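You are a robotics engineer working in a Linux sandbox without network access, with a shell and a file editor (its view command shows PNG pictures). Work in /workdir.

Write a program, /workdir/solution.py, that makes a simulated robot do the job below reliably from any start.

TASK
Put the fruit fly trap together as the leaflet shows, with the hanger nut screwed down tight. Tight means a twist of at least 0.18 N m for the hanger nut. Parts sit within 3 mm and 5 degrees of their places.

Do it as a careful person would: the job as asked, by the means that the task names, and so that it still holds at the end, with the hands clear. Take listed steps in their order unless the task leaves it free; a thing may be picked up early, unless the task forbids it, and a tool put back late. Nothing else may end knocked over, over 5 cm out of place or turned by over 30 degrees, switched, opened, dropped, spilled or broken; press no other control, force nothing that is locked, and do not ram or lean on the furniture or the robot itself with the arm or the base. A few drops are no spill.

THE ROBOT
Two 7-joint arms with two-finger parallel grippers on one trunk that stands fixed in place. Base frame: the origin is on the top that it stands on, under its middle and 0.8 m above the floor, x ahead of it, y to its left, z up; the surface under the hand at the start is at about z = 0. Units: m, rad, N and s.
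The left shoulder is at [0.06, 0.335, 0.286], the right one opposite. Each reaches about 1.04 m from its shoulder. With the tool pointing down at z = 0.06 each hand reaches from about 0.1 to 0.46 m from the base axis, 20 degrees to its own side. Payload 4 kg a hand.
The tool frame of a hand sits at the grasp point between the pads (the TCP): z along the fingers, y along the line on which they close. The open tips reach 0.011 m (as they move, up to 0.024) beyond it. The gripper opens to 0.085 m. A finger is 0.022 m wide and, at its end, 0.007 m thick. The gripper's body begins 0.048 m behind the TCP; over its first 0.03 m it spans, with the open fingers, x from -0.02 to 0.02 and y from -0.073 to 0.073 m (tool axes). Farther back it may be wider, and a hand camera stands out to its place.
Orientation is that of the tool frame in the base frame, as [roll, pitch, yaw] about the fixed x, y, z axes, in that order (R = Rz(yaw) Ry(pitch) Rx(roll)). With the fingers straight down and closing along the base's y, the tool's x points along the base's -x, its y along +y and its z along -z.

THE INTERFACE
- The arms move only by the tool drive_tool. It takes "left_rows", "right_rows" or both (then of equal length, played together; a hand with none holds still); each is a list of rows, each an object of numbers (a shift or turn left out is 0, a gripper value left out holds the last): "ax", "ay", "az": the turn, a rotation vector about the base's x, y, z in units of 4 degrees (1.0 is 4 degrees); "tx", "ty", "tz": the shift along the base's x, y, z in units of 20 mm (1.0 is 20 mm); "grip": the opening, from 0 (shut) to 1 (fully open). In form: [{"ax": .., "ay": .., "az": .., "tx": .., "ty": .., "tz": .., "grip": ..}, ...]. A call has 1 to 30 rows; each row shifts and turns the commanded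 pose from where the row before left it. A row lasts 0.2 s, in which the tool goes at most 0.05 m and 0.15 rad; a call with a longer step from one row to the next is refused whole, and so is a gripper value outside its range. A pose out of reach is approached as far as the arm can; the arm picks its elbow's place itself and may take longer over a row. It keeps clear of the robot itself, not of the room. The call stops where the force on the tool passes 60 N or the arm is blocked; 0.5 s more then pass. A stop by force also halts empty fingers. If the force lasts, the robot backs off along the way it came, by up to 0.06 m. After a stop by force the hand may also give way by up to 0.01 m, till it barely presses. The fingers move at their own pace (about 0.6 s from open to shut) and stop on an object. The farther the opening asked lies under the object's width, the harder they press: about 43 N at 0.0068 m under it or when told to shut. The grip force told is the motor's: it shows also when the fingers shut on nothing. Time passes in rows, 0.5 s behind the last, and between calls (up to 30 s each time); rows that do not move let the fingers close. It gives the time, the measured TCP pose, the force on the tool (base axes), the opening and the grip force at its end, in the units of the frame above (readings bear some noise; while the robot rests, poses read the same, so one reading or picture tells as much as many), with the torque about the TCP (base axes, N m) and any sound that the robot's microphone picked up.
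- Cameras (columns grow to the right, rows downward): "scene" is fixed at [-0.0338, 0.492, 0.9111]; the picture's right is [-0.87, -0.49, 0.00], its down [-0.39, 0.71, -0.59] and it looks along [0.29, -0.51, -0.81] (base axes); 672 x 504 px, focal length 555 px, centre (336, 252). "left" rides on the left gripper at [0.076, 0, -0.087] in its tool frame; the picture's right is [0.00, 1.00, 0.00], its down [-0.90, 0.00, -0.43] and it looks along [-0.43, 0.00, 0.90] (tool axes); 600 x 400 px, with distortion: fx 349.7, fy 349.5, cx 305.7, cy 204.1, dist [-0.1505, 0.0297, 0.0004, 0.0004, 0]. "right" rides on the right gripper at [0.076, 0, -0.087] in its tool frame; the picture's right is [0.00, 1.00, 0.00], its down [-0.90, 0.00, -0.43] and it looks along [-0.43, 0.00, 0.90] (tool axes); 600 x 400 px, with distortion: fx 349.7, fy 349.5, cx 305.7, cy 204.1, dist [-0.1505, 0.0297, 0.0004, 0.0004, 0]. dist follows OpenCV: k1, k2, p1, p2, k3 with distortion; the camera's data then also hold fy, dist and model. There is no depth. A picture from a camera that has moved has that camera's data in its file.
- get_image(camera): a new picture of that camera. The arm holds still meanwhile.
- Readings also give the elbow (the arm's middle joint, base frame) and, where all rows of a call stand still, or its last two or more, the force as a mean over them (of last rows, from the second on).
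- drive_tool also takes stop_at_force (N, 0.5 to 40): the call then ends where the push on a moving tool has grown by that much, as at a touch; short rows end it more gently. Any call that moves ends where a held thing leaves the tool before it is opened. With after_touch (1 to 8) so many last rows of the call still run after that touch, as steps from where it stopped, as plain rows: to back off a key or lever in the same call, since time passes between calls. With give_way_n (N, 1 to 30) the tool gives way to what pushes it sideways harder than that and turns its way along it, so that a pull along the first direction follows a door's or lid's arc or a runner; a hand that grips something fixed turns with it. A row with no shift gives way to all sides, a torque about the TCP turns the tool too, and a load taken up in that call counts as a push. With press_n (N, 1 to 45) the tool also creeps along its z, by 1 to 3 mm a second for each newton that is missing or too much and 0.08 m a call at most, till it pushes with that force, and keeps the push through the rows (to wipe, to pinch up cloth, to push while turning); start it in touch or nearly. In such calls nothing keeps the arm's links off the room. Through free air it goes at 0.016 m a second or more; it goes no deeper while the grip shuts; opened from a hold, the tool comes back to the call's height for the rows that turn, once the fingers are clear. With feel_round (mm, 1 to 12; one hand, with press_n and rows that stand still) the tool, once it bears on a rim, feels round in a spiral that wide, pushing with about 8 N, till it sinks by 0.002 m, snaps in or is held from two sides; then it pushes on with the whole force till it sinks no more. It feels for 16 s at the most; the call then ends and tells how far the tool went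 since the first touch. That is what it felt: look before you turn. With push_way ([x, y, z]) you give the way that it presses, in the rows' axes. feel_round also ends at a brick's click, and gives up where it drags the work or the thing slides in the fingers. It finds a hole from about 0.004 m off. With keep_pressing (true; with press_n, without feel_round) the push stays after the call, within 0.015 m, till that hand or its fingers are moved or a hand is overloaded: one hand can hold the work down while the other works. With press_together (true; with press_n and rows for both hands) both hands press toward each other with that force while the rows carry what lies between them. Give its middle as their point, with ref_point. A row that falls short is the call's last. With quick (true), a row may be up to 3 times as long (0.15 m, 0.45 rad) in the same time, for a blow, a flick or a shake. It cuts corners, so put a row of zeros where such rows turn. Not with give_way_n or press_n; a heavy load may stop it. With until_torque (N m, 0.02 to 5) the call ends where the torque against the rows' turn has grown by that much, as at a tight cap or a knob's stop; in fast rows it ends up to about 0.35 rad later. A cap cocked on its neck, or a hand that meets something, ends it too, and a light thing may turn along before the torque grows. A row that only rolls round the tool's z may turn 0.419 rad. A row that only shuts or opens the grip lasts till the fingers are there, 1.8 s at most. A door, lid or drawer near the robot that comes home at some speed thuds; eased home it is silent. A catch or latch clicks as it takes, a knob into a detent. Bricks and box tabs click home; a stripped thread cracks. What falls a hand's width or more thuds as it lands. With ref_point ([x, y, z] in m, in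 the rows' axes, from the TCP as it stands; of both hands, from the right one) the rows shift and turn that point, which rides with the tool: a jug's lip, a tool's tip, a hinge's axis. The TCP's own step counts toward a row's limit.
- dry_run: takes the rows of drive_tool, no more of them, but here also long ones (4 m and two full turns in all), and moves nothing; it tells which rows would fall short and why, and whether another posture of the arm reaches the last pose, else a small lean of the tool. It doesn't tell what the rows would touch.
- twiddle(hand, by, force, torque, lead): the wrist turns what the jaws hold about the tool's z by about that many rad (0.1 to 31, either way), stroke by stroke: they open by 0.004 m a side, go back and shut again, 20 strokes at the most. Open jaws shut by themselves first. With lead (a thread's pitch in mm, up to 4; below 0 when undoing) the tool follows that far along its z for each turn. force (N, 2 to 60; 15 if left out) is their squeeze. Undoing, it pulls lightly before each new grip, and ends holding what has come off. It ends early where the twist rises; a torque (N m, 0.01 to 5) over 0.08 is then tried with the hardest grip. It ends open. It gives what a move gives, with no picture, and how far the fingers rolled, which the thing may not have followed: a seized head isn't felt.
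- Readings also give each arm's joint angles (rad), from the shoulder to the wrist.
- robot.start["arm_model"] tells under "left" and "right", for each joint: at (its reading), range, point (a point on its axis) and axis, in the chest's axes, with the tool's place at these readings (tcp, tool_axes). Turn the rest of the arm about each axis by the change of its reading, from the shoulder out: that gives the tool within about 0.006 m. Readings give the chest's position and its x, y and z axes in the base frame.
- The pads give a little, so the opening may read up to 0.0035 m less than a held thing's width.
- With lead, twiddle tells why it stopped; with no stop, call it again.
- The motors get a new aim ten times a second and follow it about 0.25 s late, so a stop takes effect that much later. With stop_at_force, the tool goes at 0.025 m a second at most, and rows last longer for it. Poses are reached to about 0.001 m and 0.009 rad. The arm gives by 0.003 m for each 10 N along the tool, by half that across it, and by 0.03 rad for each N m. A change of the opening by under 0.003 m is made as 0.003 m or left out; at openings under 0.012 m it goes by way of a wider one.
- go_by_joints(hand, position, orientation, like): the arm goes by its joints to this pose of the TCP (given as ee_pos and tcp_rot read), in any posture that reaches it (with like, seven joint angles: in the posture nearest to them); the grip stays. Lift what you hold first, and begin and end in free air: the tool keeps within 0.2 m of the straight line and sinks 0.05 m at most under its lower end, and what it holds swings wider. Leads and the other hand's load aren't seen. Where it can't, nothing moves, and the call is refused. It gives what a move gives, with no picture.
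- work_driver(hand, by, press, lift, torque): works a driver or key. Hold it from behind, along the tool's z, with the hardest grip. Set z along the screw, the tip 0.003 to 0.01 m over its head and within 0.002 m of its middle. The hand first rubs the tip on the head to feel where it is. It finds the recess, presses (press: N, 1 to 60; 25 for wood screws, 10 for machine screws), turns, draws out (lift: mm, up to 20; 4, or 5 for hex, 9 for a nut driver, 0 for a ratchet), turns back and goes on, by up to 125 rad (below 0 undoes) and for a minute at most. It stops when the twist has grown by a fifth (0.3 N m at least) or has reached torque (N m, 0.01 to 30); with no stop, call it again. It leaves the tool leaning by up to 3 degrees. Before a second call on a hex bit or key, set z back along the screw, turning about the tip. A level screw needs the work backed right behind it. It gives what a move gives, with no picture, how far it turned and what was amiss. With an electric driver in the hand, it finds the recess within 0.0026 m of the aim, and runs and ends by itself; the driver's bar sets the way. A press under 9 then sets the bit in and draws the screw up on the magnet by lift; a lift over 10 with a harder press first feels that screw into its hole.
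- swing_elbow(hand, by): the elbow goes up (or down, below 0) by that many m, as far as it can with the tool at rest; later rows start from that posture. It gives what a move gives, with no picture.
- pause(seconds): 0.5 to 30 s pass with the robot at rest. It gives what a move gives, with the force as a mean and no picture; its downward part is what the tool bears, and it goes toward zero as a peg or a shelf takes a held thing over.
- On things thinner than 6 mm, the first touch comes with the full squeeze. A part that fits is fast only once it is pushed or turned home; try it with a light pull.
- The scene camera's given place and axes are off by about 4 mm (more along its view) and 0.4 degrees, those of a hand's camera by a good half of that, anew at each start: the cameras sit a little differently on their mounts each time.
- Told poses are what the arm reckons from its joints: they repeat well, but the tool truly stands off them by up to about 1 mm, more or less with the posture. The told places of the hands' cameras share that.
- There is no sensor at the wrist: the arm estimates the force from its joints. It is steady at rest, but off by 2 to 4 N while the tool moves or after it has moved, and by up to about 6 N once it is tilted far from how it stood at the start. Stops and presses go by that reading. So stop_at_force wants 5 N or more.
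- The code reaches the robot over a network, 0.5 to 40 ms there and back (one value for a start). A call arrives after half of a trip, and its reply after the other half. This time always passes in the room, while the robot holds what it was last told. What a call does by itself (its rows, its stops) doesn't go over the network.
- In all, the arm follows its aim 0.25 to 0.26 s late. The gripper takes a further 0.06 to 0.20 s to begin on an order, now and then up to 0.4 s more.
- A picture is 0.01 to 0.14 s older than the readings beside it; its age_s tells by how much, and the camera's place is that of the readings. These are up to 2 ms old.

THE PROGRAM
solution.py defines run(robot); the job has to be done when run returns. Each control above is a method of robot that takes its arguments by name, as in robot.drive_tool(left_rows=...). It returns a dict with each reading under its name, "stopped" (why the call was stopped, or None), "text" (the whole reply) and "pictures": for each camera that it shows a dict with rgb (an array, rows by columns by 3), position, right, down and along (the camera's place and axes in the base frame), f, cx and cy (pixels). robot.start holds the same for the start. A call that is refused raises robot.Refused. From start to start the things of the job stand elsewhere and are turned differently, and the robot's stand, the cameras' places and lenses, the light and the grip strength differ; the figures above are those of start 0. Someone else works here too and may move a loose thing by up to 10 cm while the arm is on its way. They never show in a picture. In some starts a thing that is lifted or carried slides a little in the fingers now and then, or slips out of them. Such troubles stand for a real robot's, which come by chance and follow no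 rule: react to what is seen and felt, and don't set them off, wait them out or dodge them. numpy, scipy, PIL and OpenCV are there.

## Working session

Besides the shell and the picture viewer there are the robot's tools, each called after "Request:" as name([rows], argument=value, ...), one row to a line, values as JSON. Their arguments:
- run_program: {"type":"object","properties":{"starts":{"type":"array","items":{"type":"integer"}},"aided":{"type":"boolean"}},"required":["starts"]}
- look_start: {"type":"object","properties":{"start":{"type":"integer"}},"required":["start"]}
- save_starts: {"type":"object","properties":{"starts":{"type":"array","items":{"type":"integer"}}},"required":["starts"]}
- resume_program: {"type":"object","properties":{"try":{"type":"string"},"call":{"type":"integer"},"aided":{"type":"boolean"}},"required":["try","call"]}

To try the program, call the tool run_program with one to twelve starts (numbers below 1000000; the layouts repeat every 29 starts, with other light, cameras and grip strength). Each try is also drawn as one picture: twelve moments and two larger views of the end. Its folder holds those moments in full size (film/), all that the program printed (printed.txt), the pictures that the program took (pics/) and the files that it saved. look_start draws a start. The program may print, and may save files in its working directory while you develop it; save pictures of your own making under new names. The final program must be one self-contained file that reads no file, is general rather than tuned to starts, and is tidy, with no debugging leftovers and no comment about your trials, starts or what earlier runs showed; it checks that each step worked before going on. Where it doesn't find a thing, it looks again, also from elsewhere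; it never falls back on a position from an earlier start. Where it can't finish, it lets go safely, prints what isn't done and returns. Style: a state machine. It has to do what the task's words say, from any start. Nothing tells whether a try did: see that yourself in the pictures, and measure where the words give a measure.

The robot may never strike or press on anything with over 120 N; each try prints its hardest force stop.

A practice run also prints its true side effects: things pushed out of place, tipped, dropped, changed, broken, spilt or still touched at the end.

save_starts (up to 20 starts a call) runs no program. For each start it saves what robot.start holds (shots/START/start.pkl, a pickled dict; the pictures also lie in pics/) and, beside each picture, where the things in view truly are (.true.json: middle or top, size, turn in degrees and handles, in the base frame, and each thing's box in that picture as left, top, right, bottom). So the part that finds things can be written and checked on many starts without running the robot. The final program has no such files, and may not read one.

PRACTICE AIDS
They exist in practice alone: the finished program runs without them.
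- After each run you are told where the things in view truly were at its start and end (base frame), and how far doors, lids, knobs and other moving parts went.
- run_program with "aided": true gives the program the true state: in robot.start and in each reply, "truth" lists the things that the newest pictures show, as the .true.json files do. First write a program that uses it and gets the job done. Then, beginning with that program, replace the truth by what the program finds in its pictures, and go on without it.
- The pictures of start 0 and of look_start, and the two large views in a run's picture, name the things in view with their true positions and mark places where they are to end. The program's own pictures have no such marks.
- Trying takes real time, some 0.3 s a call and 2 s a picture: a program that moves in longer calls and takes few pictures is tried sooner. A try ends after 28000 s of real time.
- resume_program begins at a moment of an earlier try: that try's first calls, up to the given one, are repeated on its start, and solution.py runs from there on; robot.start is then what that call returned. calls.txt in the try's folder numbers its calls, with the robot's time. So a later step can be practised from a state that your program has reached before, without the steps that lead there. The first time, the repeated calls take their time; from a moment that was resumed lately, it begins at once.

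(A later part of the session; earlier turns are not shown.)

```bash
cd /workdir && cat src/h_job.py; cat dev.py
```

```text
# ---------------------------------------------------------------- the job

State = Enum("State", "SURVEY LOCATE APPROACH GRASP SET_DOWN ALIGN THREAD TIGHTEN INSPECT RECOVER DONE")

# Parts that are easily told come first, so that their edges are not taken for those of the others.
SEEK_ORDER = (PLATE, SHIELD, HOLDER, RING, STRAINER, SLEEVE, NUT)
# Where to try the rod's tip next when a part's hole has missed it.
PROBES = [np.zeros(3)] + [radius * MM * euler("z", angle)[:, 0] for radius, angles in
                          ((2.2, range(0, 360, 60)), (4, range(30, 360, 60))) for angle in angles]
TIGHT = 0.34
MOST_STEPS, MOST_TROUBLES, MOST_STROKES = 45, 9, 18


class Job:
    """The state machine. Each state's method does one step, checks it, and names the next state."""

    def __init__(self, robot):
        self.robot = robot
        self.arms = [Arm(robot, "left"), Arm(robot, "right")]
        self.bench = Bench()
        self.planner = Planner(self.arms, self.bench)
        self.todo = list(ORDER)
        self.choice = Choice(0.0, self.arms[0], self.arms[0].aim)
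        self.hold = None
        self.surveyed = self.tightened = False
        self.steps, self.troubles, self.failed_in = 0, 0, None

    @property
    def part(self):
        return self.todo[0]

    @property
    def arm(self):
        return self.choice.arm

    def run(self):
        state = State.SURVEY
        while state is not State.DONE and self.steps < MOST_STEPS and self.troubles < MOST_TROUBLES:
            self.steps += 1
            try:
                state = getattr(self, state.name.lower())()
            except Exception as trouble:  # whatever has gone wrong, the hand must be got clear
                print(f"{self.part.name}, {state.name.lower()}: {trouble}")
                self.troubles += 1
                self.failed_in = self.failed_in if state is State.RECOVER else state
                state = State.RECOVER
        self.finish()

    # ---- moving and looking

    def travel(self, arm, goal, halt=None):
        """Goes up, over in the posture that suits the goal, and down to the goal or to a halt on the way there."""
        halt = halt or goal
        arm.rise()
        holding = self.hold and self.hold.arm is arm
        load = self.hold.held.place(self.part.shape.ring_points[::5]) if holding else np.empty((0, 3))
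        for station in self.planner.route(arm, goal, arm.high(halt), load):
            arm.swing(*station)
        arm.head_for(arm.high(halt))
        if halt.p[2] < arm.TRAVEL_HEIGHT - 0.002:
            arm.confirm(arm.high(halt))
            if arm.creep(halt, force=12):
                raise Trouble("the hand met something on its way down")

    def go(self, choice):
        """Takes the other arm out of the way and the chosen one to its pose, or over it where it is to grip."""
        if choice.cost == np.inf:
            raise Trouble("no pose of either hand will do")
        for arm in self.arms:
            if arm is not choice.arm and not arm.parked:
                self.travel(arm, arm.parking)
        self.choice = choice
        self.travel(choice.arm, choice.hand, hovering(choice.hand) if choice.grip else None)

    def look_over(self, arm, spots, lean=25):
        """Yields pictures of the work place round those spots that this arm's camera gets to."""
        for spot in spots:
            choice = self.planner.vantage(arm, np.r_[spot, BOARD_TOP], arm.TRAVEL_HEIGHT, lean)
            if choice.cost < np.inf:
                self.go(choice)
                yield arm.look()

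    def look_for(self, part, spot):
        """Looks at this spot and then all over the work place, at a new slant each time, till the part is found."""
        lean = (25, 0, 45)[self.troubles % 3]
        for arm in sorted(self.arms, key=lambda arm: arm is not self.arm):
            spots = [spot] * (arm is self.arm) + list(self.bench.lookouts(arm.side))
            views = []
            for view in self.look_over(arm, spots, lean):
                views = views[-1:] + [view]
                if self.seek(part, [views]):
                    return
        self.bench.decoys.clear()
        raise Trouble(f"the {part.name} is not to be seen")

    def look_round(self, spot):
        """Two pictures of a spot from different sides, so that the arm's shadow does not lie on it in both."""
        views, headings = [], HEADINGS
        for _ in range(2):
            choice = self.planner.vantage(self.arm, np.r_[spot, BOARD_TOP], self.arm.TRAVEL_HEIGHT, -10, headings)
            if choice.cost < np.inf:
                self.go(choice)
                views.append(self.arm.look())
                headings = HEADINGS[np.abs(wrapped(HEADINGS - heading_of(choice.hand.R))) > 80]
        return views

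    def look_at_trap(self, axes):
        """Two pictures of the trap from different sides, with the hand turned alike, and like this if it can be."""
        arm, options = self.arm, SPINS @ axes
        costs, places = self.planner.viewing(arm, options)
        best = (costs + np.abs(wrapped(HEADINGS)) / 20).argmin()
        if costs[best] == np.inf:
            raise Trouble("the camera has no room to look at the trap")
        views = []
        arm.rise()
        for place in sorted(places[best], key=lambda place: np.linalg.norm(place - arm.aim.p)):
            hand = Pose(place, options[best])
            if arm.aim.near(hand, 0.35, 0.2):
                arm.head_for(hand)
            else:
                self.travel(arm, hand)
            views.append(arm.look())
        return views

    def seek(self, part, sets, last=None):
        """Looks for a loose part in these sets of pictures and notes where it is; tells whether it was found.

        With the pose in which it was last, the search keeps to its surroundings, and less evidence will do right there.
        """
        low, high = (last.p[:2] - 0.13, last.p[:2] + 0.13) if last else self.bench.extent()
        found = max((search([view.without(self.bench.others(part)) for view in views], part, self.bench, low, high)
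                     for views in sets), key=lambda found: found.support)
        expected = last and found.pose and np.linalg.norm(found.pose.p - last.p) < 0.006
        if found.support < part.sure * (0.75 if expected else 1):
            return False
        self.bench.things[part.name] = (part.shape, found.pose)
        return True

    def find_trap(self, views, *other_shapes):
        """Measures where the trap stands; tells how far that is from where it was thought to be."""
        known, pose = self.bench.things[BASE.name]
        views = [view.without(self.bench.others(BASE) + self.load(view)) for view in views]
        found = max((fit(views, shape, scan(views, shape, pose, across).pose, (0.003, 0.003, 0.002, 0.01, 0.01, 0.01))
                     for shape in (known, *other_shapes) for across in (0.003, 0.12)), key=lambda found: found.support)
        if found.support < BASE.seated:
            raise Trouble("the trap is not to be seen")
        self.bench.things[BASE.name] = (known, Pose(np.r_[found.pose.p[:2], self.bench.level(found.pose.p)], pose.R))
        return np.linalg.norm((found.pose.p - pose.p)[:2])

    def load(self, view):
        return [(self.part.shape, view.hand @ self.hold.held)] if self.hold else []

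    def measure_held(self, view):
        """Measures how the part sits in the fingers."""
        if not self.arm.holds(self.hold.grip):
            raise Trouble("it has left the fingers")
        shape, pose = self.load(view)[0]
        starts = [scan([view], shape, pose.shifted(-slid * UP), 0.006, view.camera.R.T[:2]).pose for slid in (0, 0.005, 0.01)]
        fits = [fit([view], shape, start, (0.0015, 0.0007, 0.0015, 0.5, 3.0, 0.5), view.hand.R) for start in [pose] + starts]
        found = max(fits, key=lambda found: found.support * (1 - 15 * np.linalg.norm(found.pose.p - pose.p)))
        if found.support >= 0.3:
            self.hold = self.hold._replace(held=view.hand.inverse() @ found.pose)

    def let_go(self):
        self.arm.grip(self.hold.grip.opening)
        self.hold = None

    # ---- the states

    def survey(self):
        """Finds the base, calibrates both cameras on it, and finds the board and the parts."""
        self.bench.things.clear()
        self.look_for(BASE, self.bench.board)
        self.bench.board = self.bench.trap().p[:2]
        sets = []
        for arm in self.arms:
            self.calibrate(arm)
            sets.append(list(self.look_over(arm, self.bench.lookouts(arm.side)[:2])))
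        self.bench.board = board_middle(sum(sets, []), self.bench.board)
        for part in SEEK_ORDER:
            self.seek(part, sets)
        self.surveyed, self.troubles = True, 0
        return State.APPROACH

    def calibrate(self, arm):
        """Works out how the camera sits on its mount from pictures of the base from all round."""
        views, trap = [], Pose(np.r_[self.bench.trap().p[:2], BOARD_TOP], np.eye(3))
        for headings in (HEADINGS[4:9], HEADINGS[16:21]):
            self.go(self.planner.vantage(arm, trap.at(0.05), 0.16, -18, headings))
            views.append(arm.look())
        views += self.look_at_trap(hand_axes(heading_of(arm.aim.R), 37))
        found = fit(views, BASE.shape, trap, (0.005, 0.005, 0.0002, 0.01, 0.01, 0.01, 0.005, 0.005, 0.005, 0.7, 0.7, 0.7),
                    spreads=(14, 12, 10, 8, 6, 5, 4, 3, 2, 1.5, 1, 1))
        if found.support < BASE.sure:
            raise Trouble("the pictures of the base do not agree")
        arm.mount_error = arm.mount_error @ found.mount
        self.bench.things[BASE.name] = (BASE.shape, found.pose)

    def locate(self):
        """Looks for the part, beginning where it was last."""
        _, last = self.bench.things.pop(self.part.name, (None, self.arm.pose))
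        self.look_for(self.part, last.p[:2])
        return State.APPROACH

    def approach(self):
        """Hovers over the part and measures it from two sides, till the grasp stays the same."""
        part, things = self.part, self.bench.things
        if part.name not in things:
            return State.LOCATE
        for _ in range(4):
            pose = things[part.name][1]
            planned = self.planner.pickup(part, pose)
            self.go(planned)
            self.arm.grip(OPEN)
            views = []
            for hand in self.planner.close_ups(self.arm, self.arm.aim, pose.place(part.shape.ring_points)):
                self.arm.head_for(hand)
                views.append(self.arm.look())
            for waiting in (other for other in SEEK_ORDER if other in self.todo[1:] and other.name in things):
                self.seek(waiting, [views], things[waiting.name][1])
            middle = pose.at(part.shape.height / 2)[:2]
            if not (self.bench.on_rod(pose) or self.seek(part, [views], pose) or self.seek(part, [self.look_round(middle)], pose)):
                self.bench.decoys.append((*middle, 0.02))
                raise Trouble("it is not where it was seen")
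            choice = self.planner.pickup(part, things[part.name][1], planned)
            if choice.cost < np.inf and choice.hand.near(planned.hand, 0.025, 0.6):
                if not self.arm.aim.near(hovering(choice.hand), 0.12, 0.6):
                    self.go(choice)
                self.choice = choice
                return State.GRASP
        raise Trouble("it does not keep its place")

    def grasp(self):
        """Goes down round the part, makes sure that it is still there, and shuts the fingers."""
        arm, part, (_, _, hand, grip, held) = self.arm, self.part, self.choice
        arm.grip(grip.opening)
        arm.reach(hovering(hand))
        if arm.creep(hand):
            raise Trouble("the fingers met something on the way down")
        found = fit([arm.look()], part.shape, hand @ held, (0.002, 0.002, 0.0005, 0.3, 0.3, 0.01))
        shift = (found.pose.p - (hand @ held).p) * (1, 1, 0)
        if found.support < 0.5 * part.sure or np.linalg.norm(shift) > 0.006:
            raise Trouble("it is not between the fingers")
        if np.linalg.norm(shift) > 0.0012:
            arm.reach(hand.shifted(shift))
        arm.grip(0.0)
        if not arm.holds(grip):
            self.bench.decoys += [(*(hand @ held).at(part.shape.height / 2)[:2], 0.02)] * (arm.opening < 0.002)
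            raise Trouble(f"the fingers shut to {arm.opening / MM:.1f} mm")
        self.hold = self.choice
        if not self.bench.on_rod(self.bench.things.pop(part.name)[1]):
            arm.reach(hovering(arm.aim), step=0.02)
        elif part is NUT:
            return State.TIGHTEN
        return State.ALIGN if grip in part.grips else State.SET_DOWN

    def set_down(self):
        """Sets the part down on a free spot, upright if the grip allows."""
        arm, part = self.arm, self.part
        self.measure_held(arm.look())
        choice = self.planner.set_down(arm, part, self.hold.grip, self.hold.held)
        self.go(choice)
        pose = choice.hand @ self.hold.held
        self.measure_held(arm.look())
        hand = pose @ self.hold.held.inverse()
        arm.reach(hovering(hand))
        touched = arm.creep(hand.shifted(0.008 * UP)) or arm.lower(0.014, step=0.002)
        if not arm.holds(self.hold.grip) or (touched and arm.pose.p[2] > hand.p[2] + 0.014):
            raise Trouble("it did not get down to the board")
        self.let_go()
        self.bench.things[part.name] = (part.shape, pose)
        arm.reach(hovering(arm.aim), step=0.02)
        return State.APPROACH

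    def align(self):
        """Measures the trap with the hand turned as it will be on the rod, so that the camera's errors cancel."""
        for _ in range(3):
            choice = self.planner.at_rod(self.arm, self.part, self.hold.grip, self.hold.held)
            if choice.cost == np.inf:
                return State.SET_DOWN
            self.choice = choice
            views = self.look_at_trap(choice.hand.R)
            self.measure_held(views[-1])
            if self.find_trap(views) < 0.015:
                return State.THREAD
        raise Trouble("the trap does not keep its place")

    def thread(self):
        """Lowers the part over the rod and down to its seat."""
        arm, part, trap, tip = self.arm, self.part, self.bench.trap(), BASE.shape.height
        axes, seat = (self.choice.hand @ self.choice.held).R, part.seat + part.short

        def hand_at(height, aside=0.0):
            return Pose(trap.at(height) + aside, axes) @ self.hold.held.inverse()

        def foot():
            return (arm.pose @ self.hold.held).p[2] - trap.p[2]

        over = tip + 0.018
        self.travel(arm, hand_at(seat), hand_at(over))
        self.measure_held(arm.look())
        if part is NUT:
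            arm.reach(hand_at(over, 0.008 * axes[:, 0]))
            if not arm.lower(over - tip + 0.012, step=0.002):
                raise Trouble("the rod's tip is not under it")
            tip, over = foot(), foot() + 0.004
            arm.reach(arm.aim.shifted(0.005 * UP))
        entry = 0.008 if part is NUT else min(tip - seat - 0.008, 0.02)
        for probe in PROBES:
            arm.reach(hand_at(over, probe))
            if not arm.lower(over - tip + entry, step=0.002) or (part is NUT and foot() < tip - 0.002):
                break
            over = max(foot(), tip) + 0.004
            arm.reach(arm.aim.shifted((over - foot()) * UP))
        else:
            raise Trouble("its hole does not find the rod")
        if not arm.holds(self.hold.grip):
            raise Trouble("it has left the fingers")
        if part is NUT:
            return State.TIGHTEN
        for nudge in PROBES[:7]:
            arm.reach(hand_at(foot(), probe + nudge))
            touched = arm.lower(max(foot() - seat - 0.008, 0.0)) or arm.lower(foot() - seat + 0.012 * (not part.short), 0.002)
            if not touched or foot() < seat + 0.003:
                break
            arm.reach(arm.aim.shifted(0.004 * UP))
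        if not (touched or part.short):
            raise Trouble("it meets no seat")
        self.let_go()
        return State.INSPECT

    def tighten(self):
        """Screws the nut down in half turns, pressing on it so that the base does not turn along."""
        arm, grip, axis = self.arm, self.hold.grip, None
        bearing = math.degrees(math.atan2(*(arm.pose.p - arm.chain.shoulder)[1::-1]))
        loose = [0.05]
        for stroke in range(MOST_STROKES):
            limit = np.median(loose) + TIGHT
            while (left := 90 + wrapped(heading_of(arm.pose.R) - bearing)) > 5:
                if arm.twist(left, 12 if stroke < 3 else 25, until_torque=TIGHT) or arm.torque[2] > limit:
                    if np.mean([(arm.twist(3, 32), arm.torque[2])[1] for _ in range(4)]) > limit:
                        self.tightened = True
                        self.let_go()
                        return State.INSPECT
            loose.append(arm.torque[2])
            if axis is None:
                axis = arm.pose.p + arm.pose.R[:, 0] * self.hold.held.at(NUT.shape.height / 2)[0]
            place, heading = np.r_[axis[:2], arm.pose.p[2]], heading_of(arm.pose.R)
            arm.grip(grip.opening)
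            arm.head_for(arm.aim.shifted(0.02 * UP))
            arm.reach(*(Pose(place + 0.004 * UP, hand_axes(heading + angle, 0)) for angle in (90, 180)),
                      Pose(place, hand_axes(heading + 180, 0)))
            arm.grip(0.0)
            if not arm.holds(grip):
                raise Trouble("the fingers have lost the eye")
        raise Trouble("it does not come tight")

    def inspect(self):
        """Looks whether the part has come to its seat."""
        part = self.part
        self.arm.rise()
        views = self.look_at_trap(hand_axes(heading_of(self.arm.aim.R), 25))
        grown = Shape(*self.bench.things[BASE.name][0].sections, *part.shape.raised(part.seat))
        self.find_trap(views, grown)
        trap = self.bench.trap()
        found = on_the_rod(views, part, trap)
        if found.support < part.seated:
            raise Trouble("it is not on the trap")
        off = found.pose.p - trap.at(part.seat)
        if np.abs(off).max() > 0.003 or found.pose.tilt() > 4 or (part is NUT and not self.tightened):
            self.bench.things[part.name] = (part.shape, found.pose)
            raise Trouble(f"it sits {np.linalg.norm(off) / MM:.1f} mm and {found.pose.tilt():.0f} degrees off its seat")
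        self.bench.things[BASE.name] = (grown, trap)
        print(f"{part.name}: in place")
        self.todo.pop(0)
        self.steps = self.troubles = 0
        self.planner.failures.clear()
        self.bench.decoys.clear()
        return State.APPROACH if self.todo else State.DONE

    def recover(self):
        """Gets the hand clear after a step has failed, and takes the job up where it can."""
        arm = self.arm
        self.planner.failures.append(self.choice)
        arm.drive([{}])
        arm.aim = arm.pose
        if self.hold and arm.holds(self.hold.grip) and self.failed_in is not State.TIGHTEN:
            arm.rise()
            return State.ALIGN if self.troubles % 2 and self.hold.grip in self.part.grips else State.SET_DOWN
        self.hold = None
        if arm.opening < OPEN - 0.01:
            arm.grip(self.choice.grip.opening if self.choice.grip else OPEN)
        if self.failed_in is State.GRASP and arm.aim.p[2] < hovering(self.choice.hand).p[2]:
            arm.head_for(hovering(self.choice.hand), step=0.02)
        arm.rise()
        if not self.surveyed:
            return State.SURVEY
        if self.failed_in in (State.LOCATE, State.THREAD, State.TIGHTEN):
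            return State.INSPECT
        return State.APPROACH if self.failed_in in (State.GRASP, State.INSPECT) else State.LOCATE

    def finish(self):
        """Puts down what is still held, takes the hands away, and says what is not done."""
        try:
            if self.hold and self.failed_in is not State.TIGHTEN and self.arm.holds(self.hold.grip):
                self.set_down()
        except (Trouble, self.robot.Refused):
            self.arm.lower(self.arm.pose.p[2])
        if self.hold:
            self.let_go()
        try:
            self.travel(self.arm, self.arm.parking)
        except (Trouble, self.robot.Refused) as trouble:
            print(f"The hand stays where it is: {trouble}")
        missing = ", ".join(part.name for part in self.todo)
        print(f"Not done: {missing}." if missing else "The trap is together and the hanger nut is tight.")


def run(robot):
    Job(robot).run()


# ================================================================ DEV ONLY
import pickle as _pk, time as _tm, builtins as _bi, traceback as _tb, sys as _sys
_LOG = open("log.txt", "w")
_TN = {"base": "trap base", "sleeve": "trap sleeve"}
_D = dict(n=0, pic=0, t=0.0, truth={}, job=None, last=None, limit=1500, real=3600, t0=_tm.time())
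def log(*a): _bi.print(f"[{_D['n']:3d} {_D['t']:5.0f}]", *a, file=_LOG, flush=True)
def print(*a): _bi.print(*a); log("PRINT", *a)
def mm(v): return np.round(np.asarray(v, float) * 1e3, 1).tolist()
class _Limit(BaseException): pass
class _Proxy:
    def __init__(s, r): s._r = r; s.start = r.start; s.Refused = r.Refused
    def __getattr__(s, name):
        def call(**k):
            try: r = getattr(s._r, name)(**k)
            except s._r.Refused as e: _D['n'] += 1; log("REFUSED", name, str(e)[:150]); raise
            if r.get('t', 0) > _D['limit'] or _tm.time() - _D['t0'] > _D['real']: raise _Limit('dev time limit')
            _D['n'] += 1; _D['t'] = r.get('t', _D['t']); _D['last'] = r
            for t in r.get('truth') or []: _D['truth'][t['name']] = dict(t, at=_D['t'])
            h = k.get('hand') or k.get('camera') or ('left' if 'left_rows' in k else 'right')
            o = {a: b for a, b in k.items() if a in ('stop_at_force', 'press_n', 'until_torque')}
            rows = k.get(h + '_rows') or [{}]
            if name != 'get_image' and (r['stopped'] or o or 'grip' in rows[0] or 'sound' in r['text'] or name == 'go_by_joints'):
                R = Rotation.from_euler('xyz', r[h + '_tcp_rot']).as_matrix()
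                snd = [l for l in r['text'].split('\n') if 'sound' in l]
                log('  ', name[:5], h[0], o or '', 'grip' * ('grip' in rows[0]), mm(r[h + '_ee_pos']), 'h%.0f' % heading_of(R), 'F', r[h + '_contact_force'], 'Tz', r[h + '_torque'][2], 'op', r[h + '_opening'], (r['stopped'] or '')[:110], *snd)
            return r
        return call
_look = Arm.look
def _dlook(self):
    v = _look(self); j = _D['job']; _D['pic'] += 1; v.id = _D['pic']
    import zlib
    pic = dict(v.picture); pic['rgb'] = cv2.imencode('.png', pic['rgb'])[1].tobytes()
    _pk.dump(dict(picture=pic, camera=tuple(v.camera), hand=tuple(v.hand), opening=v.opening, arm=self.name, state=_D.get('state'), part=j.todo[0].name, call=_D['n'],
                  held=j.hold and tuple(j.hold.held), board=j.bench.board, things={k: tuple(p) for k, (s, p) in j.bench.things.items()}, done=[p.name for p in ORDER if p not in j.todo],
                  truth=_D['last'].get('truth')), open('v%03d.pkl' % v.id, 'wb'))
    return v
Arm.look = _dlook
def _err(name, pose, shape):
    t = _D['truth'].get(_TN.get(name, name))
    if not t or pose is None or t['at'] < _D['t'] - 60: return ''
    return 'ERR %s tilt %.0f/%s' % (mm(pose.at(shape.height / 2) - t['centre']), pose.tilt(), t.get('tilt'))
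_search = search
def search(views, part, *a):
    r = _search(views, part, *a)
    if r.pose is not None and r.support > 0.2: log('  search', [v.id for v in views], part.name, 'sup %.2f' % r.support, mm(r.pose.at(part.shape.height / 2)), 't%.0f' % r.pose.tilt(), _err(part.name, r.pose, part.shape))
    return r
_fit = fit
def fit(views, shape, pose, *a, **k):
    r = _fit(views, shape, pose, *a, **k); who = _sys._getframe(1); name = who.f_code.co_name
    if name == '<genexpr>': name = who.f_back.f_code.co_name
    if name == '<listcomp>': name = who.f_back.f_code.co_name
    if name not in ('measure', 'examine') and not (name == 'on_the_rod' and r.support < 0.4):
        p = next((p for p in (BASE,) + ORDER if p.shape is shape), BASE)
        log('  fit', name, [v.id for v in views], p.name, 'sup %.2f' % r.support, mm(r.pose.p), 'd', mm(r.pose.p - pose.p), 't%.1f' % r.pose.tilt(), _err(p.name, r.pose, p.shape), '' if r.mount is None else 'mount %s %s' % (mm(r.mount.p), mm(Rotation.from_matrix(r.mount.R).as_rotvec())))
    return r
def _wrap(name):
    f = getattr(Job, name)
    def g(self):
        _D['state'] = name; c = self.choice
        log('STATE', name, self.todo[0].name if self.todo else '', c.arm.name, c.grip.lean if c.grip else '', 'cost %.1f' % c.cost, 'cpu %.0f real %.0f' % (_tm.process_time(), _tm.time() - _D['t0']), 'board', mm(self.bench.board) if name == 'approach' else '')
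        try: return f(self)
        except (Trouble, self.robot.Refused): raise
        except Exception: log('BUG', _tb.format_exc()); raise
    setattr(Job, name, g)
for _s in State:
    if _s is not State.DONE: _wrap(_s.name.lower())
def run(robot):
    job = _D['job'] = Job(_Proxy(robot))
    log('clock', _tm.strftime('%H:%M:%S'))
    for t in robot.start.get('truth') or []: _D['truth'][t['name']] = dict(t, at=0.0)
    try:
        _setup(job)
        job.run()
    except _Limit: log('LIMIT'); _bi.print('DEV LIMIT')
    except Exception: log(_tb.format_exc()); raise
def _setup(job): pass
```

```bash
cd /workdir && cat ed.py vt.py t15.py t18.py t26.py t31.py; cat mock.py; cat t8.py
```

```text
def sub(f,a,b):
    f='/workdir/'+f; s=open(f).read(); assert s.count(a)==1,(f,s.count(a),a); open(f,'w').write(s.replace(a,b))
def between(f,a,b,new):
    f='/workdir/'+f; s=open(f).read(); i=s.index(a); j=s.index(b,i) if b else len(s); open(f,'w').write(s[:i]+new+s[j:])
import pickle,cv2,numpy as np,json,glob
from trap import *
CAM=Pose(np.array([0.076,0,-0.087]),np.column_stack([[0,1,0],[-0.9026,0,-0.4305],[-0.4305,0,0.9026]]))
def mkview(p,opening=0.085,err=np.zeros(6)):
    cam=Pose(np.array(p['position']),np.column_stack([p[k] for k in ('right','down','along')]))
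    return View(p,cam@Pose(err[:3],turn(err[3:])),cam@CAM.inverse(),opening)
def pv(f,opening=0.085,err=np.zeros(6)):
    r=pickle.load(open(f,'rb')); p=list(r['pictures'].values())[0]; v=mkview(p,opening,err); v.truth={t['name']:t for t in r.get('truth',[])}; v.cam=list(r['pictures'])[0]; return v
def overlay(v,shape,pose,size=440,gamma=0.7,box=None):
    pts,n,t=v.edges_of(shape,pose); px=v.project(pose.place(pts))
    allp=v.project(pose.place(np.vstack([shape.ring_points,[[0,0,shape.height]]]))) if box is None else box
    lo,hi=allp.min(0),allp.max(0); c=(lo+hi)/2; h=(hi-lo).max()/2+8; s=size/2/h
    M=np.array([[s,0,size/2-s*c[0]],[0,s,size/2-s*c[1]]])
    im=cv2.warpAffine((255*(v.picture['rgb'][:,:,::-1]/255.)**gamma).astype(np.uint8),M,(size,size),flags=cv2.INTER_CUBIC)
    for p,nn,tt in zip(px,n,t):
        q=M@np.r_[p,1]; cv2.circle(im,(int(q[0]*8),int(q[1]*8)),8,(0,255,255) if tt.any() else (255,255,0),-1,cv2.LINE_AA,3)
    return im
def sheet(ims,cols,out='v/a.png'):
    ims=list(ims); ims+= [0*ims[0]]*(-len(ims)%cols)
    cv2.imwrite(out,np.vstack([np.hstack(ims[i:i+cols]) for i in range(0,len(ims),cols)]))
def label(im,s): cv2.putText(im,s,(3,13),0,0.42,(0,0,0),3); cv2.putText(im,s,(3,13),0,0.42,(255,255,255),1); return im
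PT={'trap base':BASE,'strainer disc':STRAINER,'lure holder':HOLDER,'lure ring':RING,'trap sleeve':SLEEVE,'entry plate':PLATE,'rain shield':SHIELD,'hanger nut':NUT}
SH={k:p.shape for k,p in PT.items()}
def lv(f):
    d=pickle.load(open(f,'rb')); p=dict(d['picture']); p['rgb']=cv2.imdecode(np.frombuffer(p['rgb'],np.uint8),1)
    v=View(p,Pose(*d['camera']),Pose(*d['hand']),d['opening']); v.d=d; v.truth={t['name']:t for t in d['truth'] or []}; v.id=f; return v
def raw(v,scale=1,gamma=0.8):
    im=(255*(v.picture['rgb'][:,:,::-1]/255.)**gamma).astype(np.uint8); return cv2.resize(im,None,fx=scale,fy=scale,interpolation=cv2.INTER_AREA) if scale!=1 else im
"""why a real pose has no grasp"""
from t8 import *
def real(run,i):
    v=lv(f'runs/{run}/v{i:03d}.pkl'); s=int(run.split('start')[1])%29
    arms,b,P=world(s,np.random.default_rng(0)); b.board=v.d['board']
    BY={p.name:p for p in (BASE,)+ORDER}
    b.things={k:(BY[k].shape,Pose(*p)) for k,p in v.d['things'].items()}
    b.things['base']=(Shape(*BASE.shape.sections,*[x for n in v.d['done'] for x in BY[n].shape.raised(BY[n].seat)]),b.trap())
    return arms,b,P,v
if __name__=='__main__':
  for run,i,part,j in (('027_start18',87,NUT,86),('027_start2',89,NUT,88),('027_start14',37,RING,36)):
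    arms,b,P,v=real(run,i); w=lv(f'runs/{run}/v{j:03d}.pkl'); t=w.truth[part.name]
    pose=examine([w],part,np.array(t['centre']),b).pose; b.things[part.name]=(part.shape,pose)
    print(run,pose.at(.018).round(3),pose.R[:,2].round(2),'eye normal',pose.R[:,1].round(2)); pickle.dump(tuple(pose),open(f'pose_{run}.pkl','wb'))
    for grip in part.grips+part.handling:
        spins=HEADINGS+math.degrees(math.atan2(pose.R[2,1],pose.R[2,0]))*(pose.tilt()>2); hands=pose@grip_frames(grip,spins); hands=hands.pick(np.abs(hands.R[:,2,1])<.3)
        balls=np.vstack([hand_balls(o) for o in (grip.width,grip.opening)]); c=hands.place(balls[:,:3]); room=b.room(c,balls[:,3],(part.name,)); head=b.headroom(c,balls[:,3])
        ok=(head>0)&(room>-.01)
        for k in np.flatnonzero(ok)[:6]:
            h=hands.pick([k]); print('  lean',grip.lean,'h%.0f'%heading_of(h.R[0]),'z',h.R[0,:,2].round(2),'room %.0f head %.0f'%(room[k]*1e3,head[k]*1e3),[(a.chain.solve(h)[1].round(1)[0],a.chain.solve(a.high(h))[1].round(1)[0]) for a in arms])
from t15 import *
def chain(P,b,p,pose):
    o=''
    for k in range(4):
        b.things[p.name]=(p.shape,pose); c=P.pickup(p,pose); o+=' '+d(c)+(' roll z%s'%c.hand.R[:,2].round(2) if c.grip and c.grip.roll else '')
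        if c.cost==np.inf: return o,False
        if c.grip in p.grips and P.at_rod(c.arm,p,c.grip,c.held).cost<np.inf: return o,True
        e=P.set_down(c.arm,p,c.grip,c.held)
        if e.cost==np.inf: return o+' NOSPOT',False
        pose=e.hand@c.held; o+=f' >({pose.p[0]:.2f},{pose.p[1]:.2f},t{pose.tilt():.0f})'
    return o,False
if __name__=='__main__':
  for run,i,part in (('027_start18',87,NUT),('027_start2',89,NUT),('027_start14',37,RING)):
    arms,b,P,v=real(run,i); pose=Pose(*pickle.load(open(f'pose_{run}.pkl','rb'))); t0=time.time()
    print(run,pose.at(.018).round(3),pose.R[:,2].round(2),*chain(P,b,part,pose),'%.0fs'%(time.time()-t0))
from t15 import *
def why(arms,b,part,pose,grips,n=40):
    out=[]
    for grip in grips:
        spins=np.arange(0,360,7.5)+math.degrees(math.atan2(pose.R[2,1],pose.R[2,0])); hands=pose@grip_frames(grip,spins); hands=hands.pick((hands.R[:,2,2]<0)&(np.abs(hands.R[:,2,1])<.4))
        if not len(hands.p): continue
        balls=np.vstack([hand_balls(o) for o in (grip.width,grip.opening)]); c=hands.place(balls[:,:3]); room=b.room(c,balls[:,3],(part.name,)); head=b.headroom(c,balls[:,3])
        r2=b.room(hovering(hands).place(balls[:,:3]),balls[:,3],(part.name,))
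        S=[(a.chain.solve(hands)[1],a.chain.solve(a.high(hovering(hands)))[1]) for a in arms]
        for k in np.flatnonzero(head>-.002):
            if min(S[0][0][k],S[1][0][k])==np.inf: continue
            worst=np.argmin([b.room(c[k,[j]],balls[[j],3],(part.name,)) for j in range(len(balls))])
            out.append((-min(room[k],r2[k],head[k]+.004),'lean %d roll %d z%s sl %.2f room %.0f hov %.0f head %.1f worst %s at %s L %.1f/%.1f R %.1f/%.1f'%(grip.lean,grip.roll,hands.R[k,:,2].round(2),hands.R[k,2,1],room[k]*1e3,r2[k]*1e3,head[k]*1e3,(balls[worst]*1e3).round().astype(int),c[k,worst].round(2),S[0][0][k],S[0][1][k],S[1][0][k],S[1][1][k])))
    for _,s in sorted(out)[:n]: print('  ',s)
if __name__=='__main__':
  for run,i in (('030_start5',81),('030_start18',67)):
    arms,b,P,v=real(run,i); w=lv(f'runs/{run}/v{i-1:03d}.pkl'); t=v.truth.get(NUT.name) or w.truth[NUT.name]
    b.things={k:x for k,x in b.things.items() if k=='base'}
    pose=examine([v,w],NUT,np.array(t['centre']),b).pose; pickle.dump(tuple(pose),open(f'pose_{run}.pkl','wb'))
    print(run,pose.at(.018).round(3),pose.R[:,2].round(2),b.board); why(arms,b,NUT,pose,NUT.handling,12)
  print(arms[0].chain.limits.round(2).tolist())
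"""search for a part in saved views: run part ids(a,b)..."""
from vt import *
import time,sys
BY={p.name:p for p in (BASE,)+ORDER}; b=Bench(); TN={'sleeve':'trap sleeve'}; run,part=sys.argv[1],BY[sys.argv[2]]
for ids in sys.argv[3:]:
    V=[lv(f'runs/{run}/v{int(i):03d}.pkl') for i in ids.split(',')]; d=V[-1].d; b.board=d['board']; t0=time.process_time()
    t=[v.truth[TN.get(part.name,part.name)] for v in V if TN.get(part.name,part.name) in v.truth]; c=np.array(t[0]['centre']) if t else np.zeros(3)
    known=Shape(*BASE.shape.sections,*[x for n in d['done'] for x in BY[n].shape.raised(BY[n].seat)])
    W=[v.without([(known if k=='base' else BY[k].shape,Pose(*q)) for k,q in d['things'].items() if k!=part.name]) for v in V]; o=''
    for cue in part.cues:
        o+=' '+cue.kind
        for p in likely_places(W,cue,b,*b.extent()):
            f=examine(W,part,cue,p,b)
            if f.pose is not None: o+=' (%.0f: %.2f t%.0f e%.0f)'%(np.linalg.norm((p-c)[:2])*1e3,f.support,f.pose.tilt(),np.linalg.norm(f.pose.at(part.shape.height/2)-c)*1e3)
    print(ids,o,'%.0fs'%(time.process_time()-t0),flush=True)
"""dev: kinematic stand-in for the robot; tests the state machine's logic. usage: mock.py start [event...]"""
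import sys,os,importlib.util,types
from t8 import *
COL={'red':(200,60,55),'green':(70,130,80),'yellow':(210,180,40),'purple':(140,70,160),'black':(50,50,50),'steel':(190,190,190),'grid':(55,55,55),'clear':(0,0,0),'ground':(0,0,0)}
COLS=np.array([COL[m] for m in MATERIALS],float)
def cloud(sh):
    P=[]
    for r0,z0,r1,z1 in zip(sh.r0,sh.z0,sh.r1,sh.z1):
        s=np.linspace(0,1,int(np.hypot(r1-r0,z1-z0)/.001)+2)[:,None]; a=np.linspace(0,2*np.pi,120); r=r0+s*(r1-r0)
        P.append(np.stack([r*np.cos(a),r*np.sin(a),z0+s*(z1-z0)+0*a],-1).reshape(-1,3))
    if sh.eye:
        a,b=np.meshgrid(np.linspace(0,6.28,60),np.linspace(0,6.28,12)); r=.0085+.0023*np.cos(b)
        P.append(np.stack([r*np.cos(a),.0023*np.sin(b),.026+r*np.sin(a)],-1).reshape(-1,3))
    return np.vstack(P)
CL={p.name:cloud(p.shape) for p in ORDER}; BY={p.name:p for p in (BASE,)+ORDER}; TN={'base':'trap base','sleeve':'trap sleeve'}
class Refused(Exception): pass
class Mock:
    Refused=Refused
    def __init__(s,n,events):
        s.rng=np.random.default_rng(n); s.arms,s.b,_=world(n%29,s.rng); s.start=pickle.load(open(f'shots/{n%29}/start.pkl','rb')); s.events=events
        s.P={k:v[1] for k,v in s.b.things.items()}
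        for p,xy in ((NUT,(.03,.35)),(RING,(-.08,-.33)),(HOLDER,(.045,-.343)),(STRAINER,(0,-.25)),(SHIELD,(.01,.263))):
            if p.name not in s.P: s.P[p.name]=resting(p.shape,euler('ZYZ',40,90*(p is NUT),20),s.b.board+xy,.015)
        s.A={a.name:a for a in s.arms}; s.op={h:.085 for h in s.A}; s.held={}; s.t=0; s.on=set(); s.turns=0; s.tz=0; s.count={}
        s.err={h:Pose(s.rng.normal(size=3)*.0022,turn(s.rng.normal(size=3)*.004)) for h in s.A}
        l=s.start['pictures']['left']; s.rays={}
    def reply(s,stopped=None,**k):
        r=dict(t=s.t,stopped=stopped,text='',**k)
        for h,a in s.A.items(): r.update({h+'_ee_pos':a.pose.p.round(4).tolist(),h+'_tcp_rot':Rotation.from_matrix(a.pose.R).as_euler('xyz').tolist(),h+'_joint angles':a.joints.tolist(),h+'_opening':round(s.op[h],4),h+'_contact_force':[0,0,0],h+'_torque':[0,0,round(s.tz+s.rng.normal()*.08,2)]})
        return r
    def fire(s,kind,name):
        k=f'{kind}:{name.split()[-1]}'; s.count[k]=s.count.get(k,0)+1; return f'{k}:{s.count[k]}' in s.events
    def drop(s,name,tilt=0):
        p=BY[name]; c=s.P[name].p+np.r_[s.rng.normal(size=2)*.01,0]; s.P[name]=resting(p.shape,euler('ZYZ',30,tilt,0),c,s.b.level(c)); print('** dropped',name,c.round(3))
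    def free(s,h,pose):
        if h not in s.held: return True
        name,rel=s.held[h]; p=BY[name]; q=pose@rel; B=s.P['base']; e=np.linalg.norm((q.p-B.p)[:2]); z=q.p[2]-B.p[2]; seat=p.seat+(max(.007-s.turns/360*.00125,0) if p is NUT else 0)
        if z>.157: s.on.discard(name)
        elif p is SLEEVE and e<.03:
            if z<(seat if e<.0018 else .0355): return False
            if z<.035: s.on.add(name)
        elif name in s.on: return z>=seat-1e-4
        elif e<.0015: s.on.add(name); print('** threaded',name,'e %.2f'%(e*1e3))
        elif e<p.shape.radius: print('** miss',name,'e %.2f'%(e*1e3)); return False
        return q.place(p.shape.ring_points)[:,2].min()>s.b.level(q.p)-3e-4
    def put(s,h,pose):
        a=s.A[h]; old=a.pose; a.pose=pose
        if h in s.held:
            name,rel=s.held[h]; s.P[name]=pose@rel
            if name==NUT.name and name in s.on: s.turns+=wrapped(heading_of(old.R)-heading_of(pose.R))
    def drive_tool(s,left_rows=None,right_rows=None,**o):
        h='left' if left_rows else 'right'; rows=left_rows or right_rows; a=s.A[h]; assert 1<=len(rows)<=30; s.t+=.5; s.tz=0
        for r in rows:
            d=np.array([r.get(k,0) for k in ('tx','ty','tz')])*.02; w=np.radians([r.get(k,0)*4 for k in ('ax','ay','az')])
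            assert np.linalg.norm(d)<=.0501 and (np.linalg.norm(w)<=.1501 or (abs(unit(w)@a.pose.R[:,2])>.999 and not d.any())),r
            s.t+=max(.2,np.linalg.norm(d)/.025*('stop_at_force' in o)); n=int(np.linalg.norm(d)/.0004)+1 if d[2]<0 else 1
            for i in range(n):
                q=Pose(a.pose.p+d/n,turn(w/n)@a.pose.R)
                if d[2]<0 and not s.free(h,q): return s.reply('stopped: force'+('' if 'stop_at_force' in o else ' 60 N!!'))
                if d[2]>0: s.free(h,q)
                s.put(h,q)
            if w.any(): a.joints=a.chain.solve(stacked([a.pose]),a.joints[None])[0][0]
            if 'press_n' in o:
                while s.free(h,a.pose.shifted(-1e-4*UP)) and h in s.held: s.put(h,a.pose.shifted(-1e-4*UP))
                s.tz=min(max(s.turns-2016,0)*.011,.022*o['press_n'])
                if s.tz>o.get('until_torque',9): return s.reply('stopped: torque')
            if 'grip' in r: s.grip(h,r['grip']*.085); s.t+=.5
            if h in s.held and d[2]>0:
                name=s.held[h][0]
                if s.fire('slip',name): del s.held[h]; s.op[h]=0; s.drop(name,90*(BY[name] in (NUT,RING))); return s.reply('stopped: left the tool')
                if s.fire('slide',name): s.held[h]=(name,Pose(np.array([.002,0,.003]),euler('y',5))@s.held[h][1]); print('** slid')
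        j,st=a.chain.solve(stacked([a.pose]),a.joints[None]); a.joints=j[0]
        if st[0]==np.inf: print('** unreachable by rows',h,a.pose.p.round(3),a.joints.round(2))
        if 'stop_at_force' in o and h not in s.held:
            name=min(CL,key=lambda k:np.linalg.norm(s.P[k].p-a.pose.p))
            if s.fire('late',name): s.shove(name)
        return s.reply()
    def shove(s,name):
        s.b.things={k:(BY[k].shape,v) for k,v in s.P.items()}
        for i in range(999):
            d=np.r_[euler('z',s.rng.uniform(0,360))[:2,0]*s.rng.uniform(.04,.1),0]; c=s.P[name].p+d
            if (abs(c[:2]-s.b.board)<BOARD_HALF-.03).all() and s.b.room(c[None],BY[name].shape.radius,(name,*s.on))>.01: break
        for k in [name]+list(s.on)*(name=='base'): s.P[k]=s.P[k].shifted(d)
        if name!='base': s.P[name]=resting(BY[name].shape,s.P[name].R,s.P[name].at(BY[name].shape.height/2),.015)
        print('** moved',name,d.round(3))
    def grip(s,h,w):
        a=s.A[h]
        if h in s.held and w>s.op[h]:
            name,_=s.held.pop(h); p=BY[name]; B=s.P['base']
            if name in s.on: s.P[name]=Pose(B.at(p.seat+(max(.007-s.turns/360*.00125,0) if p is NUT else 0)),euler('z',math.degrees(math.atan2(s.P[name].R[1,0],s.P[name].R[0,0]))))
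            elif s.P[name].place(p.shape.ring_points)[:,2].min()>.019: s.drop(name)
        elif w<s.op[h]:
            for name,c in CL.items():
                q=(a.pose.inverse()@s.P[name]).place(c); tip=fingertip(.02); q=q[(abs(q[:,0])<.011)&(q[:,2]<tip)&(q[:,2]>tip-.037)&(abs(q[:,1])<s.op[h]/2+.002)]
                if len(q) and np.ptp(q[:,1])>w:
                    w=np.ptp(q[:,1]); rel=(a.pose.inverse()@s.P[name]).shifted(np.array([0,-(q[:,1].min()+q[:,1].max())/2,0])); s.held[h]=(name,rel); s.P[name]=a.pose@rel; break
        s.op[h]=w
    def go_by_joints(s,hand,position,orientation,like):
        a=s.A[hand]; q=Pose(np.array(position),Rotation.from_euler('xyz',orientation).as_matrix()); j,st=a.chain.solve(stacked([q]),np.array([like]))
        if st[0]==np.inf: raise Refused('out of reach')
        T=a.chain.forward(a.joints+np.linspace(0,1,15)[:,None]*(j[0]-a.joints))[0]; balls=hand_balls(.085); room=s.b.room(T.place(balls[:,:3]),balls[:,3],tuple(CL)).min()
        if room<.005 or T.p[:,2].min()<.245: print('** swing',hand,'room %.3f low %.3f'%(room,T.p[:,2].min()),a.joints.round(1),j[0].round(1))
        s.t+=.5+np.abs(j[0]-a.joints).max()/.35; a.joints=j[0]; s.put(hand,q)
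        name=min(s.P,key=lambda k:np.linalg.norm((s.P[k].p-q.p)[:2]) if k not in s.on and k!=s.held.get(hand,[0])[0] else 9)
        if s.fire('move',name): s.shove(name)
        return s.reply()
    def get_image(s,camera):
        a=s.A[camera]; p=dict(s.start['pictures'][camera]); told=a.pose@a.mount; cam=told@s.err[camera]; v=Sight(p,cam,a.pose,.085)
        if camera not in s.rays:
            g=np.stack(np.meshgrid(np.arange(600.),np.arange(400.)),-1).reshape(-1,1,2); K=np.array([[v.focal[0],0,v.centre[0]],[0,v.focal[1],v.centre[1]],[0,0,1]])
            s.rays[camera]=unit(np.c_[cv2.undistortPoints(g,K,v.lens).reshape(-1,2),np.ones(len(g))]).reshape(400,600,3)
        rays=s.rays[camera]@cam.R.T; depth=np.full((400,600),9.); g=cam.p+rays*((.015-cam.p[2])/np.minimum(rays[...,2:],-.01))
        im=np.where(s.b.level(g)[...,None]>0,np.array([140.,140,130]),np.array([230.,225,215]))
        for name,pose in s.P.items():
            sh=BY[name].shape; w=pose.place(sh.ring_points)
            if (((w-cam.p)@cam.R)[:,2]<.02).any(): continue
            px=v.project(w); lo=np.clip(px.min(0)-3,0,(600,400)).astype(int); hi=np.clip(px.max(0)+3,0,(600,400)).astype(int); box=np.s_[lo[1]:hi[1],lo[0]:hi[0]]
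            if (hi-lo).min()<1 or name=='sleeve': continue
            R=rays[box].reshape(-1,3)@pose.R; dd,ii=map(np.concatenate,zip(*[sh._hits((cam.p-pose.p)@pose.R,c,True) for c in np.array_split(R,len(R)//8000+1)])); dd=dd.reshape(depth[box].shape); ii=ii.reshape(dd.shape)
            m=dd<depth[box]; depth[box][m]=dd[m]; im[box][m]=COLS[sh.material[ii[m]]]*(.65+.35*np.abs(np.cos(sh.slope[ii[m]])))[:,None]
        im=im.astype(np.uint8)
        def line(w,col,th):
            px=v.project(w); ok=(np.linalg.norm(w-cam.p,axis=1)<sample(depth.astype(np.float32),px)+.003)&(((w-cam.p)@cam.R)[:,2]>.3*np.linalg.norm(w-cam.p,axis=1))
            for i in np.flatnonzero(ok[1:]&ok[:-1]): cv2.line(im,*(tuple((q*16).astype(int).tolist()) for q in px[i:i+2]),col,th,cv2.LINE_AA,4)
        t=np.linspace(0,6.29,90)
        for z in (0,.068):
            w=s.P['sleeve'].place(np.c_[.0431*np.cos(t),.0431*np.sin(t),z+0*t]); line(w,(185,190,185),max(int(.0026*350/np.linalg.norm(w.mean(0)-cam.p)-.5),1))
        w=s.P[NUT.name].place(np.c_[.0085*np.cos(t),0*t,.026+.0085*np.sin(t)]); line(w,(30,30,30),max(int(.0046*350/np.linalg.norm(w.mean(0)-cam.p)-.5),1))
        p.update(rgb=np.clip(cv2.GaussianBlur(im,(0,0),.8)+s.rng.normal(size=im.shape)*2,0,255).astype(np.uint8),position=told.p,right=told.R[:,0],down=told.R[:,1],along=told.R[:,2])
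        return s.reply(pictures={camera:p},truth=[dict(name=TN.get(k,k),centre=q.at(BY[k].shape.height/2),tilt=round(q.tilt())) for k,q in s.P.items()])
if __name__=='__main__':
    n=int(sys.argv[1]); m=Mock(n,sys.argv[2:]); spec=importlib.util.spec_from_file_location('sol','/workdir/solution.py'); os.makedirs(f'mk/{n}',exist_ok=True); os.chdir(f'mk/{n}')
    sol=importlib.util.module_from_spec(spec); spec.loader.exec_module(sol); sol.run(m); print(n,'t %.0f'%m.t,'on',len(m.on),'turns %.0f'%m.turns,'pics',sol._D['pic'],'calls',sol._D['n'],'cpu %.0f'%time.process_time())
from vt import *
import time,sys,types
def truth(s):
    T={}
    for f in glob.glob(f'shots/{s}/pics/*.true.json'): T.update({t['name']:t for t in json.load(open(f))['things']})
    return T
def world(s,rng):
    T=truth(s); st=pickle.load(open(f'shots/{s}/start.pkl','rb')); rb=types.SimpleNamespace(start=st)
    arms=[Arm(rb,'left'),Arm(rb,'right')]; b=Bench(); b.board=np.array((T.get('trap work board') or T.get('trap base') or {'centre':[.235,.005]})['centre'][:2])
    b.things['base']=(BASE.shape,Pose(np.r_[b.board,.015],np.eye(3)))
    for n,p in PT.items():
        if n in T and p is not BASE:
            t=T[n]; c=np.array(t['centre'])
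            R=euler('ZYZ',rng.uniform(0,360),90,rng.uniform(0,180)) if t['tilt'] and p is NUT else euler('ZY',t['yaw']-90,90) if t['tilt']==90 else euler('ZY',180,t['tilt']) if t['tilt'] else np.eye(3)
            b.things[p.name]=(p.shape,Pose(c-R[:,2]*p.shape.height/2,R))
    return arms,b,Planner(arms,b)
def d(c): return f"{c.cost:.1f} {c.arm.name[0]} g{c.grip.lean if c.grip else ''} h{heading_of(c.hand.R):.0f}" if c.cost<np.inf else 'NONE'
if __name__=='__main__':
  for s in range(int(sys.argv[1]),int(sys.argv[2])):
    arms,b,P=world(s,np.random.default_rng(s)); o=f'{s}:'; t0=time.time()
    for p in ORDER:
        if p.name not in b.things: continue
        pose=b.things[p.name][1]; o+=' | '+p.name.split()[-1][:3]
        for k in range(4):
            c=P.pickup(p,pose); o+=' '+d(c)
            if c.cost==np.inf: break
            if c.grip in p.grips and P.at_rod(c.arm,p,c.grip,c.held).cost<np.inf: break
            e=P.set_down(c.arm,p,c.grip,c.held)
            if e.cost==np.inf: o+=' NOSPOT'; break
            pose=e.hand@c.held; o+=f' >({pose.p[0]:.2f},{pose.p[1]:.2f},t{pose.tilt():.0f})'
        del b.things[p.name]
    print(o,f'{time.time()-t0:.0f}s',flush=True)
```

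```bash
cd /workdir; ls runs | tail -30; ls shots | head -40
```

```text
025_start2
025_start27
025_start3
025_start7
025_start8
026_start0
027_start0
027_start1
027_start14
027_start18
027_start2
027_start27
027_start3
027_start6
027_start7
027_start8
028_start7
029_start7
030_start10
030_start11
030_start12
030_start13
030_start15
030_start17
030_start18
030_start19
030_start2
030_start4
030_start5
030_start9
0
1
10
11
12
13
14
15
16
17
18
19
2
20
21
22
23
24
25
26
27
28
3
4
5
6
7
8
9
```

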